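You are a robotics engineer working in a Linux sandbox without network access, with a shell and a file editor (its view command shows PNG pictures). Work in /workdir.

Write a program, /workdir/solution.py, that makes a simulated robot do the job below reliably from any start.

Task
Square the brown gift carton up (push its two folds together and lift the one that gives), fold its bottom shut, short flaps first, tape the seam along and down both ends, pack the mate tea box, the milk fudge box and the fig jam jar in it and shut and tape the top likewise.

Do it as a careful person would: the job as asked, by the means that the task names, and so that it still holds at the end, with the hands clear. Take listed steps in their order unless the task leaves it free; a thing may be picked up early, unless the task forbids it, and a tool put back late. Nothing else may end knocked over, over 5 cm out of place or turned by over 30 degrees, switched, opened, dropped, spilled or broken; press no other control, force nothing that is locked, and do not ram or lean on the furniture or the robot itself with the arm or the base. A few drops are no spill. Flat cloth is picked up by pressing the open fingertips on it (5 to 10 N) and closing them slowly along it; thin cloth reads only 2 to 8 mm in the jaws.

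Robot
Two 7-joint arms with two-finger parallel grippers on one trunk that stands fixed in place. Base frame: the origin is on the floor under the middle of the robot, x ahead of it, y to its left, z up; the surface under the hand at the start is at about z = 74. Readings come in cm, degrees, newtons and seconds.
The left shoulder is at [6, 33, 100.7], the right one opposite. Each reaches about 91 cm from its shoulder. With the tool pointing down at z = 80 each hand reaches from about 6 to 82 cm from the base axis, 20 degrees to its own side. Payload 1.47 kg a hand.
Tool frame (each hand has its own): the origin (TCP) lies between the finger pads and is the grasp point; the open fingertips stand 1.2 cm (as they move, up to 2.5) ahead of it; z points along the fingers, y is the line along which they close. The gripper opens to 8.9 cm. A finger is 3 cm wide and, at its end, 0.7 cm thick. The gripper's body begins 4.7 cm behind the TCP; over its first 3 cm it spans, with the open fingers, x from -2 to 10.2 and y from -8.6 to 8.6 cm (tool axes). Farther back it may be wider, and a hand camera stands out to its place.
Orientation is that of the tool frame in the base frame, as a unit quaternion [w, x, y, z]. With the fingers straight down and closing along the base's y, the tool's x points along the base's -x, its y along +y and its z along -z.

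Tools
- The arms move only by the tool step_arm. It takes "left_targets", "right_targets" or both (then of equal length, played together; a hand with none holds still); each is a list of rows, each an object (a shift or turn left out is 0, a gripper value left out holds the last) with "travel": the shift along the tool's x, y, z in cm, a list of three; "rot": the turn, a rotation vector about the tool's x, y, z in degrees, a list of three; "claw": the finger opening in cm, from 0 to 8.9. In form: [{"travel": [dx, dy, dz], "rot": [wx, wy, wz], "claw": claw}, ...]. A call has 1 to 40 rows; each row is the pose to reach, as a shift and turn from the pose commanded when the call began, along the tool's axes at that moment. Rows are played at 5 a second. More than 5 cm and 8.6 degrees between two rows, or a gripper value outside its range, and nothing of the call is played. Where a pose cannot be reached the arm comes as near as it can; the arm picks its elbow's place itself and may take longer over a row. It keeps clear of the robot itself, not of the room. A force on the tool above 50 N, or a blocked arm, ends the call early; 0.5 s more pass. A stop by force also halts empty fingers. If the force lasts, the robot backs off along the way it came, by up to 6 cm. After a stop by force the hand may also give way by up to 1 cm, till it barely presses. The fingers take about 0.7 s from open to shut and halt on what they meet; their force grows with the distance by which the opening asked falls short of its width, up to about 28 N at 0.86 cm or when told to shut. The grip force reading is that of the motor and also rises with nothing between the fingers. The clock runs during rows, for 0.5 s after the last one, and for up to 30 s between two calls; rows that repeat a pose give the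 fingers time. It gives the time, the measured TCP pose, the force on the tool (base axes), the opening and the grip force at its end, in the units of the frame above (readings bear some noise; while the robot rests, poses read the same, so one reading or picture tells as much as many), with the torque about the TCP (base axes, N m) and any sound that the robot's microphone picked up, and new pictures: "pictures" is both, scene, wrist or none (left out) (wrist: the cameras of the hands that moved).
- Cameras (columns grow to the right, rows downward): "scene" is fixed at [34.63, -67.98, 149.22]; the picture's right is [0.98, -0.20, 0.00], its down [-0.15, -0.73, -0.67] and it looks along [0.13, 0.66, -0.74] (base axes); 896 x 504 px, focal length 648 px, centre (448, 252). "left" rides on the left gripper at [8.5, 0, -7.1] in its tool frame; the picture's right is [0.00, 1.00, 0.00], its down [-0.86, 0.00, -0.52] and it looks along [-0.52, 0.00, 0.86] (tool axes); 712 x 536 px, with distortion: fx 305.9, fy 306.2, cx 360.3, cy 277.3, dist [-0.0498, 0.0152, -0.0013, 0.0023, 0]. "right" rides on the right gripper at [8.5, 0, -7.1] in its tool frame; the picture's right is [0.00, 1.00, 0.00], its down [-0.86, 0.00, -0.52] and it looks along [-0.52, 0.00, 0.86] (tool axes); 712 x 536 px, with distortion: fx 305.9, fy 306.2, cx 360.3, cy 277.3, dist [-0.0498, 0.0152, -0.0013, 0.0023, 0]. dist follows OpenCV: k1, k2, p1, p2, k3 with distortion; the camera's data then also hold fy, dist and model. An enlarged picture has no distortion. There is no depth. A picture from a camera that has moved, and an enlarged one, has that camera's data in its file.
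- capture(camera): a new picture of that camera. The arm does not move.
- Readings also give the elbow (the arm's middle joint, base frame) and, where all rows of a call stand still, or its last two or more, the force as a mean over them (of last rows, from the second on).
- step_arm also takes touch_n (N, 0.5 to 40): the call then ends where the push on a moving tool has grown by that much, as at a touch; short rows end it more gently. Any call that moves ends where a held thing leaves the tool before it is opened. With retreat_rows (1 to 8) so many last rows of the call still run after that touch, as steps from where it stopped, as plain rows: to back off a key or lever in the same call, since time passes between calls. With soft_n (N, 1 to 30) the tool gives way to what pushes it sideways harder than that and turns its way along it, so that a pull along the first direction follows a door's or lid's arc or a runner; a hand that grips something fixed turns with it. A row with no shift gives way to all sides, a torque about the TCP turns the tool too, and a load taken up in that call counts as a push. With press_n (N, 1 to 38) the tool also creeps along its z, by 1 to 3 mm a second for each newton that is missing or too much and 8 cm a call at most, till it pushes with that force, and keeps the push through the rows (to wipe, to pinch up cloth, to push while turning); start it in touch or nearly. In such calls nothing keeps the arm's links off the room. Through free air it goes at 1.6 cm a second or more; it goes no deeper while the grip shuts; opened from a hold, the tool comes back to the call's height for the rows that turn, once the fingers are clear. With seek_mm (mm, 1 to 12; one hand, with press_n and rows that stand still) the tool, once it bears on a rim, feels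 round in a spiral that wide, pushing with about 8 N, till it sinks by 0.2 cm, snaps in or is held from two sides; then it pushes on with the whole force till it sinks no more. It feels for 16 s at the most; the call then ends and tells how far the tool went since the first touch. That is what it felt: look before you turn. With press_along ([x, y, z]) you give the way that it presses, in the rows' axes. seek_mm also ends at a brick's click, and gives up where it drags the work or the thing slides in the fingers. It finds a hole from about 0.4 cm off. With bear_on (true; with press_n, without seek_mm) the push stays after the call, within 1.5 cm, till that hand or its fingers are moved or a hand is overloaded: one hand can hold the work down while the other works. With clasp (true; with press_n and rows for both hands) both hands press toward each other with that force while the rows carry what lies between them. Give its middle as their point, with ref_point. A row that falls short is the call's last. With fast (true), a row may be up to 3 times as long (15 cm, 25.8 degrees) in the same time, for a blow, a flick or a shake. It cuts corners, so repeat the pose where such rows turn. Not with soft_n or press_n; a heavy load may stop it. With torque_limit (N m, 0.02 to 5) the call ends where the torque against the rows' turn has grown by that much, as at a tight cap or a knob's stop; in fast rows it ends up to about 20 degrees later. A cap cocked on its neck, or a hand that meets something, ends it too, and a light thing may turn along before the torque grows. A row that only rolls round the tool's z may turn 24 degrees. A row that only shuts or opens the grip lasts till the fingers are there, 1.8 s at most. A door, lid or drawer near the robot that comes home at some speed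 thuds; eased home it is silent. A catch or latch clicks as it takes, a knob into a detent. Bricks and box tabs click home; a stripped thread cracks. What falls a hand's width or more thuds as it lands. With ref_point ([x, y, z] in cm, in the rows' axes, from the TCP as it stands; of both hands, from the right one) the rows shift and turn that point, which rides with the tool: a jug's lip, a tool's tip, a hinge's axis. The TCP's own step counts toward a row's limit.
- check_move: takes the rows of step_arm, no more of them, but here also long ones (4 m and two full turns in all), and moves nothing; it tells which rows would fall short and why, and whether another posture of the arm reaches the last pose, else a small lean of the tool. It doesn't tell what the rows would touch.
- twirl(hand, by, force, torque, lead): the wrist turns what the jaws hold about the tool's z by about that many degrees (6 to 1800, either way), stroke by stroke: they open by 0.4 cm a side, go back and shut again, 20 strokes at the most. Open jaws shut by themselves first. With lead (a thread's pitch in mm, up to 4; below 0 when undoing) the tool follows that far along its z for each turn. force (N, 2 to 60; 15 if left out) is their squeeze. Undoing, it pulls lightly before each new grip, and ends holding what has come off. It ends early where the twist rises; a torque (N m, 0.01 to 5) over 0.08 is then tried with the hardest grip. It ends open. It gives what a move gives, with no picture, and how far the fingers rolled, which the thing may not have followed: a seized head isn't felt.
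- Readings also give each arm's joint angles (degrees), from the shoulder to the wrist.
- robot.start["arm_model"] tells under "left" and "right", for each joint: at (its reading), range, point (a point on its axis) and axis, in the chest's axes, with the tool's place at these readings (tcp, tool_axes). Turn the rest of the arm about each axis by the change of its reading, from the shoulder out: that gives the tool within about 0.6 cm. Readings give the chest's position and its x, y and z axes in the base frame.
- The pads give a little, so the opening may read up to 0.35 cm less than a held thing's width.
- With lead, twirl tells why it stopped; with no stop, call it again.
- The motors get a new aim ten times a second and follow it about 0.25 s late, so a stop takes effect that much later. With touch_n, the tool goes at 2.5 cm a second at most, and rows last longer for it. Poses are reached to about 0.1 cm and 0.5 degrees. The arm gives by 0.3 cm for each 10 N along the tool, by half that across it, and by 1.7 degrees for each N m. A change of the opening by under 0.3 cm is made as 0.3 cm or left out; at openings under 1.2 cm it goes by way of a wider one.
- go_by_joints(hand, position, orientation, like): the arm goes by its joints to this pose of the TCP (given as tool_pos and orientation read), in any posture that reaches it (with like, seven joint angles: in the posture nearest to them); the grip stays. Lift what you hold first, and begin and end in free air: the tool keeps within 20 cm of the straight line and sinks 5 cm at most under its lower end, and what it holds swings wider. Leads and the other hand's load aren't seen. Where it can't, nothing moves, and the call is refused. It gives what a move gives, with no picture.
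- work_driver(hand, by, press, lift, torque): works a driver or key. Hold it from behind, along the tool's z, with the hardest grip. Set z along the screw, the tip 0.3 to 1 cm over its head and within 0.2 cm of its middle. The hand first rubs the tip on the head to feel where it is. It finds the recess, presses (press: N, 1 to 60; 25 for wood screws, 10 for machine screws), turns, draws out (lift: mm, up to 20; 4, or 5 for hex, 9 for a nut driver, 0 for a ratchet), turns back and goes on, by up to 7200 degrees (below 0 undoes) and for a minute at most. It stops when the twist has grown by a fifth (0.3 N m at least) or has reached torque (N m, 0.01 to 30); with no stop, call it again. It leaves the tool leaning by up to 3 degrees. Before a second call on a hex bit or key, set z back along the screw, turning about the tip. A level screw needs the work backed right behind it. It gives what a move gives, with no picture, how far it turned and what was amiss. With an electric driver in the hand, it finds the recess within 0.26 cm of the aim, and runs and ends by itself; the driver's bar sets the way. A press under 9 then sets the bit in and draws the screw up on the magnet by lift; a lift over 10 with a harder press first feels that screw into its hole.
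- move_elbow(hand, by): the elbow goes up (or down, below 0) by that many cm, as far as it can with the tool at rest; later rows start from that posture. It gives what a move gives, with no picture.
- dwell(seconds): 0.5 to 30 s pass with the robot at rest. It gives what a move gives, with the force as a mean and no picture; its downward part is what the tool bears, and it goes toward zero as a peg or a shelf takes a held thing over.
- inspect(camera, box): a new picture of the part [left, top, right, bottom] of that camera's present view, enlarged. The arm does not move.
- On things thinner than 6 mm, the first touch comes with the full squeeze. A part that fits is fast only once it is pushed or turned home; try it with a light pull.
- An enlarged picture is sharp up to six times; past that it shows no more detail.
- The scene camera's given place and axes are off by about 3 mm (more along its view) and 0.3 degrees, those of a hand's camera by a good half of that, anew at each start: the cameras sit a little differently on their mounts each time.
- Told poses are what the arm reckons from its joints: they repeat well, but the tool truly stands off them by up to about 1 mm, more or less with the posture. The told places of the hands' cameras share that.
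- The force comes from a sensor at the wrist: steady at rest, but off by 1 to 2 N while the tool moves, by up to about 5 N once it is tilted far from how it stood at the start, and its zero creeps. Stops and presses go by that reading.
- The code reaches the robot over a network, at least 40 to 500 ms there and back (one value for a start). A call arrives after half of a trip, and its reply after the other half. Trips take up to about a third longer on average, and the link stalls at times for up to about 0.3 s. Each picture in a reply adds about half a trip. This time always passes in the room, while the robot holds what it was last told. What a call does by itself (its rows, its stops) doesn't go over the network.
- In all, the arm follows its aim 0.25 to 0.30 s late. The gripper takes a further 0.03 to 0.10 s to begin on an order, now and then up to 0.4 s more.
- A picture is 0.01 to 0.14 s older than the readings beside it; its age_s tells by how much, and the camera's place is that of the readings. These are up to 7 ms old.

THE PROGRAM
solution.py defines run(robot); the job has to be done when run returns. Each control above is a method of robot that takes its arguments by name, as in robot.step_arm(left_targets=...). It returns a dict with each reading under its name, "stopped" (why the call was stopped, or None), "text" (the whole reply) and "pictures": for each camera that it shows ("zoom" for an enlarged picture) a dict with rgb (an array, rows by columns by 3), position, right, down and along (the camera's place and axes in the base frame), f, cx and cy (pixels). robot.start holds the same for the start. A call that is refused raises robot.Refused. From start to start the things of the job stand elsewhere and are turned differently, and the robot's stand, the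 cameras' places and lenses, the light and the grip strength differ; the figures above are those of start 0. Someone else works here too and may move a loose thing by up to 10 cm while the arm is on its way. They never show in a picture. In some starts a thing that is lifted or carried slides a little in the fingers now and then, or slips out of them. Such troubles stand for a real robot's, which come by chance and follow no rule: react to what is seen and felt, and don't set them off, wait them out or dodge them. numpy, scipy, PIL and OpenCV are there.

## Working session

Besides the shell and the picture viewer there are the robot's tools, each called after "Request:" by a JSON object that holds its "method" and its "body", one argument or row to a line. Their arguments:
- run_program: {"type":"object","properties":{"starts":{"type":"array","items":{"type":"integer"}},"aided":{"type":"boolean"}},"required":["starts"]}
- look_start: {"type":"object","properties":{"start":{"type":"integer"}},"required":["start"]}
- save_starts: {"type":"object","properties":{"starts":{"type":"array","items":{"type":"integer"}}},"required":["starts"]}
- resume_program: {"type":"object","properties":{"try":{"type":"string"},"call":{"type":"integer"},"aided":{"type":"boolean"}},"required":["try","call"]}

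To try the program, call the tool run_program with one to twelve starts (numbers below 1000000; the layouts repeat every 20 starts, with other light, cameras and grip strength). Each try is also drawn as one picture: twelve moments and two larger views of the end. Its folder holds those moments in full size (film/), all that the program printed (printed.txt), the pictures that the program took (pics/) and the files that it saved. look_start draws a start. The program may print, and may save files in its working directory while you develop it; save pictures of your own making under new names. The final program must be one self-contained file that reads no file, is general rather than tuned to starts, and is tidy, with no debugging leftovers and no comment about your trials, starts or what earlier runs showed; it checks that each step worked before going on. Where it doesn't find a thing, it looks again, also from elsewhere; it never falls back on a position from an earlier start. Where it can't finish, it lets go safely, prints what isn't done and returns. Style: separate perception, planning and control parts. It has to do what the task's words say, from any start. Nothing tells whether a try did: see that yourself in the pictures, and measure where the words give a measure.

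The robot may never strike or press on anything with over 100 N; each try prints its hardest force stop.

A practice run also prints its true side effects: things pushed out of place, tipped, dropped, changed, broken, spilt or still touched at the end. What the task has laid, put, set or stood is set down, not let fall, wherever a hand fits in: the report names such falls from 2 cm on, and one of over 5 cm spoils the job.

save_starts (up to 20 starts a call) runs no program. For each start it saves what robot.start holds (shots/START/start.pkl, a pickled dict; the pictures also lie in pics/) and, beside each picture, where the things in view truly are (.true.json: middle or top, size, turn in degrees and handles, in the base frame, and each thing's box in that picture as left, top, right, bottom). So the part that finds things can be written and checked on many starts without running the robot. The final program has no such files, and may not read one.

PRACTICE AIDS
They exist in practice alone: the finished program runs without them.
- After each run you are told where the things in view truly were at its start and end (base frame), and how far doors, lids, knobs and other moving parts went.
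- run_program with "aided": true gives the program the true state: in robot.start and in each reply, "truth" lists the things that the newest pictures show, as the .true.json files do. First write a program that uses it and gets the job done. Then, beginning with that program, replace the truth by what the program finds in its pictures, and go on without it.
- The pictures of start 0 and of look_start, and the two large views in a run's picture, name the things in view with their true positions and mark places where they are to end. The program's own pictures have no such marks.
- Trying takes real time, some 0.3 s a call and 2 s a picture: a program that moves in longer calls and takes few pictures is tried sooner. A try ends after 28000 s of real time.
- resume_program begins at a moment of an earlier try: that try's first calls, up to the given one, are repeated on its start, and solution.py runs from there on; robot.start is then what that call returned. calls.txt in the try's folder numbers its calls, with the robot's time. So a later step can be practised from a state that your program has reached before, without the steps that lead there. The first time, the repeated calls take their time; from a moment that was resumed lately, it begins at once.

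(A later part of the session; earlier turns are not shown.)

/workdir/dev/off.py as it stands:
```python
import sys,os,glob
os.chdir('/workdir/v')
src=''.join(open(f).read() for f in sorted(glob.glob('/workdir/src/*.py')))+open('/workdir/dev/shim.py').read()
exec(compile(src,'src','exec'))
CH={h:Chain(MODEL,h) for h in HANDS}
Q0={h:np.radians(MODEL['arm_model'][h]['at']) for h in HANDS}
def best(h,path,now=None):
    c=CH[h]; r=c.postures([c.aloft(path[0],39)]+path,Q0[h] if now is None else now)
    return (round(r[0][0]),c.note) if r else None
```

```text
truly, at the end (base frame, cm): brown gift carton middle [49.1, -16.4, 79.2], turned -91.0 degrees; brown gift carton left top flap middle [40.7, -8.6, 83.9], turned to 90.0 degrees (shut 90.0, open 0.0); brown gift carton right top flap middle [40.3, -24.3, 83.9], turned to 90.0 degrees (shut 90.0, open 0.0); brown gift carton left wall middle [40.6, -4.3, 79.2], turned to 88.3 degrees (shut 90.0, open 0.0); brown gift carton right wall middle [40.3, -28.7, 79.2], turned to 88.3 degrees (shut 90.0, open 0.0); brown gift carton back top flap middle [36.1, -16.7, 84.3], turned to 90.3 degrees (shut 90.0, open 0.0); brown gift carton front top flap middle [44.8, -16.3, 84.3], turned to 90.3 degrees (shut 90.0, open 0.0); red tape gun middle [43.3, -54.8, 76.9], turned 11.0 degrees
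truly, parts that move: brown gift carton back top flap turns from 90 (shut) to 0 (open) degrees: 0 at the start, -0.1 to 90.3 on the way, 90.3 at the end; brown gift carton front top flap turns from 90 (shut) to 0 (open) degrees: 0 at the start, -1 to 90.3 on the way, 90.3 at the end; brown gift carton left top flap turns from 90 (shut) to 0 (open) degrees: 0 at the start, 0 to 117.5 on the way, 90 at the end; brown gift carton back wall turns from 90 (shut) to 0 (open) degrees: 178 at the start, 48.3 to 178 on the way, 91.7 at the end; brown gift carton right top flap turns from 90 (shut) to 0 (open) degrees: -0 at the start, -0 to 114 on the way, 90 at the end; brown gift carton left wall turns from 90 (shut) to 0 (open) degrees: 2 at the start, 2 to 131.7 on the way, 88.3 at the end; brown gift carton right wall turns from 90 (shut) to 0 (open) degrees: 2 at the start, 2 to 131.7 on the way, 88.3 at the end; brown gift carton back bottom flap turns from 90 (shut) to 0 (open) degrees: 0 at the start, -0.5 to 90.3 on the way, 90 at the end
The job is done.

start 71: the program ran to its end; ended at 1527 s after 879 calls; force stops 0; side effects: none; picture: runs/048_start71/film.png
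truly, at the start (base frame, cm): brown gift carton middle [47.7, -5.6, 74.2], turned -108.0 degrees; mate tea box middle [43.1, 26.8, 76.0], turned 136.0 degrees; brown gift carton inside top [43.4, -4.2, 82.8], turned -108.0 degrees; milk fudge box middle [52.7, 11.9, 75.5], turned 7.0 degrees; fig jam jar middle [38.6, 14.4, 77.0], turned -42.0 degrees; brown gift carton front bottom flap middle [38.7, -2.7, 74.2], turned to 0.0 degrees (shut 90.0, open 0.0); brown gift carton back bottom flap middle [33.6, -18.9, 75.2], turned to 0.0 degrees (shut 90.0, open 0.0); brown gift carton left bottom flap middle [40.1, 0.5, 74.9], turned to 0.0 degrees (shut 90.0, open 0.0); brown gift carton back wall middle [42.5, -21.8, 75.2], turned to 178.0 degrees (shut 90.0, open 0.0); brown gift carton left wall middle [48.7, -2.2, 74.9], turned to 2.0 degrees (shut 90.0, open 0.0); brown gift carton right bottom flap middle [32.9, -22.4, 74.5], turned to -0.0 degrees (shut 90.0, open 0.0); brown gift carton left top flap middle [57.3, -4.9, 74.9], turned to 0.0 degrees (shut 90.0, open 0.0); brown gift carton front top flap middle [56.6, -8.4, 74.2], turned to 0.0 degrees (shut 90.0, open 0.0); brown gift carton back top flap middle [51.5, -24.6, 75.2], turned to 0.0 degrees (shut 90.0, open 0.0)
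truly, at the end (base frame, cm): brown gift carton middle [54.8, -17.1, 79.2], turned -90.0 degrees; brown gift carton right top flap middle [46.0, -25.0, 83.9], turned to 90.0 degrees (shut 90.0, open 0.0); brown gift carton left top flap middle [46.2, -9.3, 83.9], turned to 90.0 degrees (shut 90.0, open 0.0); brown gift carton right wall middle [46.0, -29.3, 79.2], turned to 89.5 degrees (shut 90.0, open 0.0); brown gift carton left wall middle [46.2, -5.0, 79.2], turned to 89.5 degrees (shut 90.0, open 0.0); brown gift carton back top flap middle [41.8, -17.2, 84.3], turned to 90.3 degrees (shut 90.0, open 0.0); brown gift carton front top flap middle [50.5, -17.1, 84.3], turned to 90.3 degrees (shut 90.0, open 0.0); red tape gun middle [52.5, -54.4, 76.9], turned 12.0 degrees
truly, parts that move: brown gift carton front bottom flap turns from 90 (shut) to 0 (open) degrees: 0 at the start, 0 to 90.3 on the way, 90 at the end; brown gift carton back bottom flap turns from 90 (shut) to 0 (open) degrees: 0 at the start, -0.2 to 90.3 on the way, 90 at the end; brown gift carton left bottom flap turns from 90 (shut) to 0 (open) degrees: 0 at the start, 0 to 115 on the way, 89.7 at the end; brown gift carton back wall turns from 90 (shut) to 0 (open) degrees: 178 at the start, 48.3 to 178 on the way, 90.5 at the end; brown gift carton left wall turns from 90 (shut) to 0 (open) degrees: 2 at the start, 2 to 131.7 on the way, 89.5 at the end; brown gift carton right bottom flap turns from 90 (shut) to 0 (open) degrees: -0 at the start, -0 to 118.3 on the way, 89.7 at the end; brown gift carton left top flap turns from 90 (shut) to 0 (open) degrees: 0 at the start, 0 to 115.9 on the way, 90 at the end; brown gift carton front top flap turns from 90 (shut) to 0 (open) degrees: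 0 at the start, -1.2 to 90.3 on the way, 90.3 at the end
Trying to pack the tea box: a move was stopped: stopped in row 4 (left hand): the held thing left the tool; the commanded pose is now the measured one
Trying to pack the jam jar: the jam jar is not in the hand
The job is done.

start 72: the program ran to its end; ended at 1827 s after 838 calls; force stops 0; side effects: none; picture: runs/048_start72/film.png
truly, at the start (base frame, cm): brown gift carton middle [43.0, -13.7, 74.2], turned -81.0 degrees; mate tea box middle [52.0, 7.8, 76.0], turned -151.0 degrees; brown gift carton inside top [38.6, -14.4, 82.8], turned -81.0 degrees; milk fudge box middle [67.6, 8.8, 75.5], turned 106.0 degrees; fig jam jar middle [45.2, 18.7, 77.0], turned -174.0 degrees; brown gift carton back top flap middle [54.8, -29.1, 75.2], turned to 0.0 degrees (shut 90.0, open 0.0); brown gift carton right top flap middle [55.0, -32.6, 74.5], turned to -0.0 degrees (shut 90.0, open 0.0); brown gift carton back wall middle [45.6, -30.5, 75.2], turned to 178.0 degrees (shut 90.0, open 0.0); brown gift carton right wall middle [46.1, -34.0, 74.5], turned to 2.0 degrees (shut 90.0, open 0.0); brown gift carton back bottom flap middle [36.3, -31.9, 75.2], turned to 0.0 degrees (shut 90.0, open 0.0); brown gift carton right bottom flap middle [37.2, -35.3, 74.5], turned to -0.0 degrees (shut 90.0, open 0.0); brown gift carton front top flap middle [52.3, -12.3, 74.2], turned to 0.0 degrees (shut 90.0, open 0.0); brown gift carton left top flap middle [51.4, -8.9, 74.9], turned to 0.0 degrees (shut 90.0, open 0.0); brown gift carton left wall middle [42.5, -10.2, 74.9], turned to 2.0 degrees (shut 90.0, open 0.0); red tape gun middle [57.9, -58.6, 76.9], turned 10.0 degrees; brown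 gift carton front bottom flap middle [33.8, -15.1, 74.2], turned to 0.0 degrees (shut 90.0, open 0.0)
truly, at the end (base frame, cm): brown gift carton middle [56.7, -20.0, 79.2], turned -91.0 degrees; brown gift carton left top flap middle [48.2, -12.2, 83.9], turned to 90.0 degrees (shut 90.0, open 0.0); brown gift carton right top flap middle [47.7, -27.9, 83.9], turned to 90.0 degrees (shut 90.0, open 0.0); brown gift carton right wall middle [47.7, -32.2, 79.2], turned to 88.8 degrees (shut 90.0, open 0.0); brown gift carton left wall middle [48.2, -7.8, 79.2], turned to 88.8 degrees (shut 90.0, open 0.0); brown gift carton back top flap middle [43.6, -20.1, 84.3], turned to 90.3 degrees (shut 90.0, open 0.0); brown gift carton front top flap middle [52.3, -19.9, 84.3], turned to 90.3 degrees (shut 90.0, open 0.0)
truly, parts that move: brown gift carton back top flap turns from 90 (shut) to 0 (open) degrees: 0 at the start, 0 to 90.3 on the way, 90.3 at the end; brown gift carton right top flap turns from 90 (shut) to 0 (open) degrees: -0 at the start, -0 to 115.2 on the way, 90 at the end; brown gift carton back wall turns from 90 (shut) to 0 (open) degrees: 178 at the start, 47.4 to 178 on the way, 91.2 at the end; brown gift carton right wall turns from 90 (shut) to 0 (open) degrees: 2 at the start, 2 to 132.6 on the way, 88.8 at the end; brown gift carton back bottom flap turns from 90 (shut) to 0 (open) degrees: 0 at the start, -0.6 to 90.3 on the way, 90 at the end; brown gift carton right bottom flap turns from 90 (shut) to 0 (open) degrees: -0 at the start, -0 to 117 on the way, 89.7 at the end; brown gift carton front top flap turns from 90 (shut) to 0 (open) degrees: 0 at the start, -1.5 to 90.3 on the way, 90.3 at the end; brown gift carton left top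 flap turns from 90 (shut) to 0 (open) degrees: 0 at the start, 0 to 117.2 on the way, 90 at the end
The job is done.

start 73: the program ran to its end; ended at 1725 s after 875 calls; force stops 0; side effects: none; picture: runs/048_start73/film.png
truly, at the start (base frame, cm): brown gift carton middle [35.9, -11.4, 74.2], turned -69.0 degrees; mate tea box middle [49.7, 14.3, 76.0], turned -119.0 degrees; brown gift carton inside top [31.7, -13.0, 82.8], turned -69.0 degrees; milk fudge box middle [41.5, 27.9, 75.5], turned -17.0 degrees; fig jam jar middle [29.4, 9.6, 77.0], turned 44.0 degrees; brown gift carton back wall middle [42.1, -27.2, 75.2], turned to 178.0 degrees (shut 90.0, open 0.0); brown gift carton back top flap middle [50.8, -23.8, 75.2], turned to 0.0 degrees (shut 90.0, open 0.0); brown gift carton back bottom flap middle [33.3, -30.6, 75.2], turned to 0.0 degrees (shut 90.0, open 0.0); brown gift carton left wall middle [34.6, -8.1, 74.9], turned to 2.0 degrees (shut 90.0, open 0.0); brown gift carton front top flap middle [44.6, -8.0, 74.2], turned to 0.0 degrees (shut 90.0, open 0.0); brown gift carton left top flap middle [43.0, -4.8, 74.9], turned to 0.0 degrees (shut 90.0, open 0.0); brown gift carton front bottom flap middle [27.2, -14.8, 74.2], turned to 0.0 degrees (shut 90.0, open 0.0); brown gift carton left bottom flap middle [26.2, -11.4, 74.9], turned to 0.0 degrees (shut 90.0, open 0.0); leaflet middle [71.5, -17.3, 87.3], turned -81.0 degrees; red tape gun middle [42.9, -53.6, 76.9], turned 10.0 degrees
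truly, at the end (base frame, cm): brown gift carton middle [54.3, -16.4, 79.2], turned -91.0 degrees; brown gift carton right top flap middle [45.4, -24.3, 83.9], turned to 90.0 degrees (shut 90.0, open 0.0); brown gift carton left top flap middle [45.9, -8.6, 83.9], turned to 90.0 degrees (shut 90.0, open 0.0); brown gift carton right wall middle [45.4, -28.6, 79.2], turned to 88.4 degrees (shut 90.0, open 0.0); brown gift carton left wall middle [45.9, -4.3, 79.2], turned to 88.4 degrees (shut 90.0, open 0.0); brown gift carton back top flap middle [41.3, -16.6, 84.3], turned to 90.3 degrees (shut 90.0, open 0.0); red tape gun middle [43.6, -54.8, 76.9], turned 12.0 degrees; brown gift carton front top flap middle [50.0, -16.3, 84.3], turned to 90.3 degrees (shut 90.0, open 0.0)
truly, parts that move: brown gift carton back wall turns from 90 (shut) to 0 (open) degrees: 178 at the start, 47.8 to 178 on the way, 91.6 at the end; brown gift carton back top flap turns from 90 (shut) to 0 (open) degrees: 0 at the start, -0.4 to 90.3 on the way, 90.3 at the end; brown gift carton back bottom flap turns from 90 (shut) to 0 (open) degrees: 0 at the start, -0.5 to 90.3 on the way, 90 at the end; brown gift carton left wall turns from 90 (shut) to 0 (open) degrees: 2 at the start, 2 to 132.2 on the way, 88.4 at the end; brown gift carton front top flap turns from 90 (shut) to 0 (open) degrees: 0 at the start, -0.9 to 90.3 on the way, 90.3 at the end; brown gift carton left top flap turns from 90 (shut) to 0 (open) degrees: 0 at the start, 0 to 117.7 on the way, 90 at the end; brown gift carton front bottom flap turns from 90 (shut) to 0 (open) degrees: 0 at the start, 0 to 90.3 on the way, 90 at the end; brown gift carton left bottom flap turns from 90 (shut) to 0 (open) degrees: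 0 at the start, 0 to 115.5 on the way, 89.7 at the end
Trying to pack the fudge box: the fudge box is not in the hand
The job is done.

start 74: the program ran to its end; ended at 1661 s after 925 calls; force stops 0; side effects: none; picture: runs/048_start74/film.png
truly, at the start (base frame, cm): brown gift carton middle [47.8, -5.2, 74.2], turned -84.0 degrees; mate tea box middle [52.3, 26.3, 76.0], turned 174.0 degrees; brown gift carton inside top [43.3, -5.6, 82.8], turned -84.0 degrees; milk fudge box middle [72.0, 14.3, 75.5], turned -52.0 degrees; fig jam jar middle [41.7, 14.2, 77.0], turned -138.0 degrees; brown gift carton back bottom flap middle [40.1, -23.0, 75.2], turned to 0.0 degrees (shut 90.0, open 0.0); brown gift carton back wall middle [49.4, -22.1, 75.2], turned to 178.0 degrees (shut 90.0, open 0.0); brown gift carton front bottom flap middle [38.4, -6.1, 74.2], turned to 0.0 degrees (shut 90.0, open 0.0); brown gift carton back top flap middle [58.8, -21.1, 75.2], turned to 0.0 degrees (shut 90.0, open 0.0); brown gift carton left bottom flap middle [38.5, -2.5, 74.9], turned to 0.0 degrees (shut 90.0, open 0.0); brown gift carton left wall middle [47.4, -1.7, 74.9], turned to 2.0 degrees (shut 90.0, open 0.0); brown gift carton front top flap middle [57.1, -4.2, 74.2], turned to 0.0 degrees (shut 90.0, open 0.0); brown gift carton left top flap middle [56.4, -0.8, 74.9], turned to 0.0 degrees (shut 90.0, open 0.0); leaflet middle [77.7, -16.7, 87.3], turned -90.0 degrees; red tape gun middle [52.9, -48.6, 76.9], turned 10.0 degrees
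truly, at the end (base frame, cm): brown gift carton middle [54.7, -14.6, 79.2], turned -91.0 degrees; brown gift carton left top flap middle [46.4, -6.9, 83.9], turned to 90.0 degrees (shut 90.0, open 0.0); brown gift carton right top flap middle [45.7, -22.6, 83.9], turned to 90.0 degrees (shut 90.0, open 0.0); brown gift carton left wall middle [46.3, -2.6, 79.2], turned to 87.8 degrees (shut 90.0, open 0.0); brown gift carton right wall middle [45.8, -27.0, 79.2], turned to 87.8 degrees (shut 90.0, open 0.0); brown gift carton back top flap middle [41.7, -15.0, 84.3], turned to 90.3 degrees (shut 90.0, open 0.0); brown gift carton front top flap middle [50.4, -14.6, 84.3], turned to 90.3 degrees (shut 90.0, open 0.0); red tape gun middle [52.7, -48.9, 76.9], turned 11.0 degrees
truly, parts that move: brown gift carton back bottom flap turns from 90 (shut) to 0 (open) degrees: 0 at the start, -1.1 to 90.3 on the way, 90 at the end; brown gift carton back wall turns from 90 (shut) to 0 (open) degrees: 178 at the start, 48.2 to 178 on the way, 92.2 at the end; brown gift carton front bottom flap turns from 90 (shut) to 0 (open) degrees: 0 at the start, 0 to 90.3 on the way, 90 at the end; brown gift carton back top flap turns from 90 (shut) to 0 (open) degrees: 0 at the start, -0.3 to 90.3 on the way, 90.3 at the end; brown gift carton left bottom flap turns from 90 (shut) to 0 (open) degrees: 0 at the start, 0 to 113.9 on the way, 89.7 at the end; brown gift carton left wall turns from 90 (shut) to 0 (open) degrees: 2 at the start, 2 to 131.8 on the way, 87.8 at the end; brown gift carton front top flap turns from 90 (shut) to 0 (open) degrees: 0 at the start, -1.6 to 90.3 on the way, 90.3 at the end; brown gift carton left top flap turns from 90 (shut) to 0 (open) degrees: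 0 at the start, 0 to 115.6 on the way, 90 at the end
The job is done.

start 75: the program ran to its end; ended at 1829 s after 862 calls; force stops 0; side effects: none; picture: runs/048_start75/film.png
truly, at the start (base frame, cm): brown gift carton middle [48.5, -8.5, 74.2], turned -90.0 degrees; mate tea box middle [55.3, 10.8, 76.0], turned 107.0 degrees; brown gift carton inside top [44.0, -8.5, 82.8], turned -90.0 degrees; milk fudge box middle [67.5, 12.9, 75.5], turned 9.0 degrees; fig jam jar middle [35.2, 18.6, 77.0], turned 154.0 degrees; brown gift carton back bottom flap middle [39.1, -25.5, 75.2], turned to 0.0 degrees (shut 90.0, open 0.0); brown gift carton back wall middle [48.5, -25.5, 75.2], turned to 178.0 degrees (shut 90.0, open 0.0); brown gift carton front bottom flap middle [39.1, -8.5, 74.2], turned to 0.0 degrees (shut 90.0, open 0.0); brown gift carton left bottom flap middle [39.5, -5.0, 74.9], turned to 0.0 degrees (shut 90.0, open 0.0); brown gift carton back top flap middle [57.9, -25.5, 75.2], turned to 0.0 degrees (shut 90.0, open 0.0); brown gift carton left wall middle [48.5, -5.0, 74.9], turned to 2.0 degrees (shut 90.0, open 0.0); brown gift carton front top flap middle [57.9, -8.5, 74.2], turned to 0.0 degrees (shut 90.0, open 0.0); brown gift carton left top flap middle [57.5, -5.0, 74.9], turned to 0.0 degrees (shut 90.0, open 0.0)
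truly, at the end (base frame, cm): brown gift carton middle [54.9, -17.9, 79.2], turned -92.0 degrees; brown gift carton left top flap middle [46.5, -10.1, 83.9], turned to 90.0 degrees (shut 90.0, open 0.0); brown gift carton right top flap middle [45.9, -25.8, 83.9], turned to 90.0 degrees (shut 90.0, open 0.0); brown gift carton left wall middle [46.5, -5.8, 79.2], turned to 88.3 degrees (shut 90.0, open 0.0); brown gift carton right wall middle [45.9, -30.1, 79.2], turned to 88.3 degrees (shut 90.0, open 0.0); brown gift carton back top flap middle [41.8, -18.1, 84.3], turned to 90.3 degrees (shut 90.0, open 0.0); brown gift carton front top flap middle [50.6, -17.8, 84.3], turned to 90.3 degrees (shut 90.0, open 0.0); red tape gun middle [53.3, -54.0, 76.9], turned 13.0 degrees
truly, parts that move: brown gift carton back bottom flap turns from 90 (shut) to 0 (open) degrees: 0 at the start, -0.5 to 90.3 on the way, 90 at the end; brown gift carton back wall turns from 90 (shut) to 0 (open) degrees: 178 at the start, 47.8 to 178 on the way, 91.7 at the end; brown gift carton front bottom flap turns from 90 (shut) to 0 (open) degrees: 0 at the start, 0 to 90.3 on the way, 90 at the end; brown gift carton left bottom flap turns from 90 (shut) to 0 (open) degrees: 0 at the start, 0 to 117 on the way, 89.7 at the end; brown gift carton back top flap turns from 90 (shut) to 0 (open) degrees: 0 at the start, -0.2 to 90.3 on the way, 90.3 at the end; brown gift carton left wall turns from 90 (shut) to 0 (open) degrees: 2 at the start, 2 to 132.2 on the way, 88.3 at the end; brown gift carton front top flap turns from 90 (shut) to 0 (open) degrees: 0 at the start, -1.1 to 90.3 on the way, 90.3 at the end; brown gift carton left top flap turns from 90 (shut) to 0 (open) degrees: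 0 at the start, 0 to 119 on the way, 90 at the end
Trying to pack the fudge box: the fingers came down on the fudge box
The job is done.
```

```bash
cd /workdir; md5sum solution.py dev/final_048.py; ls; ls runs | tail -15; ls runs/048_start61; ls runs/048_start61/film; ls runs/048_start61/pics | wc -l; cat runs/048_start61/printed.txt; cat dev/pics.py; cat mont.py
```

```text
f588b90df7987c1e15bc7af213b21099  solution.py
f588b90df7987c1e15bc7af213b21099  dev/final_048.py
dev
last.sh
logs.sh
mk.sh
mkfinal.py
mont.py
pics
runs
shots
solution.py
src
start0
sum.sh
v
047_start19
047_start6
047_start7
048_start61
048_start62
048_start64
048_start65
048_start68
048_start69
048_start70
048_start71
048_start72
048_start73
048_start74
048_start75
calls.txt
film
film.png
pics
printed.txt
solution.py
00_0s.png
01_54s.png
02_94s.png
03_153s.png
04_249s.png
05_354s.png
06_564s.png
07_744s.png
08_920s.png
09_1135s.png
10_1333s.png
11_1573s.png
200
Trying to pack the fudge box: the fingers came down on the fudge box
The job is done.
exec(open('/workdir/dev/off.py').read())
import json,pickle
from PIL import Image
def rep_pose(rep,h):
    w,x,y,z=rep[h+'_orientation']; return Pose(np.array(rep[h+'_tool_pos'],float),Rotation.from_quat([x,y,z,w]).as_matrix())
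def mkview(rep,h,pic=None):
    o='left' if h=='right' else 'right'
    J=CH[o].forward(np.radians([rep[o+'_joint angles']]))[2][0]
    return View(pic or rep['pictures'][h],finger_pieces(rep_pose(rep,h),rep[h+'_finger_gap']),arm_balls(rep_pose(rep,o),J))
def shot(s):
    d=pickle.load(open('/workdir/shots/%d/start.pkl'%s,'rb')); T={}
    for f in glob.glob('/workdir/shots/%d/**/*.true.json'%s,recursive=True):
        t=json.load(open(f)); T.update(truth({'truth':t}))
    return d,T
def fileview(path,gap=8.9):
    c=json.load(open(path+'.json')); c['rgb']=np.array(Image.open(path+'.png').convert('RGB'))
    C=np.column_stack([[0,1,0],unit([-.856,0,-.517]),unit([-.517,0,.856])]); R=np.column_stack([c['right'],c['down'],c['along']])@C.T
    return View(c,finger_pieces(Pose(c['position']-R@[8.5,0,-7.1],R),gap),[])
def tile(ims,cols,sc,out='/workdir/v/a.png'):
    ims=[cv2.resize(i,None,fx=sc,fy=sc,interpolation=cv2.INTER_AREA) for i in ims]; h=max(i.shape[0] for i in ims);w=max(i.shape[1] for i in ims)
    W=np.zeros((h*((len(ims)+cols-1)//cols),w*min(cols,len(ims)),3),np.uint8)
    for k,i in enumerate(ims): W[k//cols*h:k//cols*h+i.shape[0],k%cols*w:k%cols*w+i.shape[1]]=i
    Image.fromarray(W).save(out)
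def plain(v): return (v.rgb*115*np.where(v.clear,1,.45)[...,None]+np.where(v.clear,0,1)[...,None]*np.array([0,0,70])).clip(0,255).astype(np.uint8)
def draw(im,v,parts,col=(255,0,255)):
    for p in ([q for _,q in parts.parts] if hasattr(parts,'parts') else parts): cv2.polylines(im,[(cv2.convexHull(np.float32(v.project(p)))*16).astype(np.int32)],True,col,1,cv2.LINE_AA,4)
    return im
def err(sp,t,mod=180):
    if sp is None: return 'NONE'
    return '%5.2f %5.2f %5.1f'%(sp.x-t.x,sp.y-t.y,(sp.yaw-t.yaw+mod/2)%mod-mod/2)
NAMES={'tea box':'mate tea box','fudge box':'milk fudge box','jam jar':'fig jam jar'}
def looks(run,st='*'):
    d=sorted(glob.glob('/workdir/runs/%03d_start%s'%(run,st)))[0]; L=[None]
    for n in sorted(glob.glob(d+'/looks*.pkl')):
        with open(n,'rb') as f:
            while True:
                try: L.append(pickle.load(f))
                except EOFError: break
    return L
def lv(rep):
    h=rep['hand']; p=dict(rep['pictures'][h]); p['rgb']=cv2.imdecode(p['rgb'],1); return mkview(rep,h,p)
def over(v,col,parts=None):
    im=plain(v); m=v.mask(col); im[m]=(im[m]*.5+np.array([0,120,0])).astype(np.uint8)
    return draw(im,v,parts or [])
import sys,glob
from PIL import Image,ImageDraw
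# usage: mont.py run cols scale crop(l,t,r,b or -) names...
run=sys.argv[1]; d=sorted(glob.glob('/workdir/runs/*'))[-1] if run=='-' else glob.glob('/workdir/runs/%03d_*'%int(run))[0]
cols=int(sys.argv[2]); sc=float(sys.argv[3]); crop=None if sys.argv[4]=='-' else tuple(map(int,sys.argv[4].split(',')))
fs=[]
for n in sys.argv[5:]: fs+=sorted(glob.glob(d+'/'+(n if '/' in n else 'pics/'+n)+'*.png')+glob.glob(d+'/'+n+'*.jpg'))
ims=[]
for f in fs:
    im=Image.open(f).convert('RGB')
    if crop: im=im.crop(crop)
    im=im.resize((int(im.width*sc),int(im.height*sc)),Image.LANCZOS); ImageDraw.Draw(im).text((3,3),f.split('/')[-1],fill=(255,0,255)); ims.append(im)
w=max(i.width for i in ims);h=max(i.height for i in ims)
W=Image.new('RGB',(w*min(cols,len(ims)),h*((len(ims)+cols-1)//cols)))
for i,im in enumerate(ims): W.paste(im,(i%cols*w,i//cols*h))
W.save('/workdir/v/a.png'); print(W.size,len(ims))
```

```bash
cd /workdir; cat dev/audit.py
```

```text
exec(open('/workdir/dev/pics.py').read())
import re
run=int(sys.argv[1]); rows=[]
def crop(v,pts,w=190,h=150):
    p=v.project(pts); a=np.maximum(p.min(0).astype(int)-8,0); b=p.max(0).astype(int)+8
    im=(v.rgb*105).clip(0,255).astype(np.uint8)[a[1]:b[1],a[0]:b[0]]
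    return cv2.resize(im,(w,h),interpolation=cv2.INTER_AREA)
for d in sorted(glob.glob('/workdir/runs/%03d_start*'%run)):
    st=d.split('start')[1]; L=looks(run,st); step=''; got={}
    for a in open(d+'/log.txt'):
        if a.startswith('=='): step=a
        m=re.match(r'\s+#(\d+) carton (above )?\(([-\d.]+) ([-\d.]+) ([-\d.]+)',a)
        if not m: continue
        n,sp=int(m[1]),Spot(*map(float,m.groups()[2:]))
        if 'lay it on' in step and 'b' not in got: got['b']=(n,sp)
        if m[2]: got['i']=(n,sp)
        got['e']=(n,sp)
    ims=[crop(lv(L[got['b'][0]+k]),standing(BOTTOM_UP).placed(got['b'][1].pose()).parts[0][1]) for k in (-1,0)]
    ims.append(crop(lv(L[got['i'][0]]),standing(TOP_UP).placed(got['i'][1].pose()).parts[0][1]))
    ims.append(crop(lv(L[got['e'][0]]),standing(TOP_UP).placed(got['e'][1].pose()).parts[0][1]))
    cv2.putText(ims[0],st,(2,14),0,0.5,(255,255,0),1); rows+=ims
tile(rows,8,1)
```

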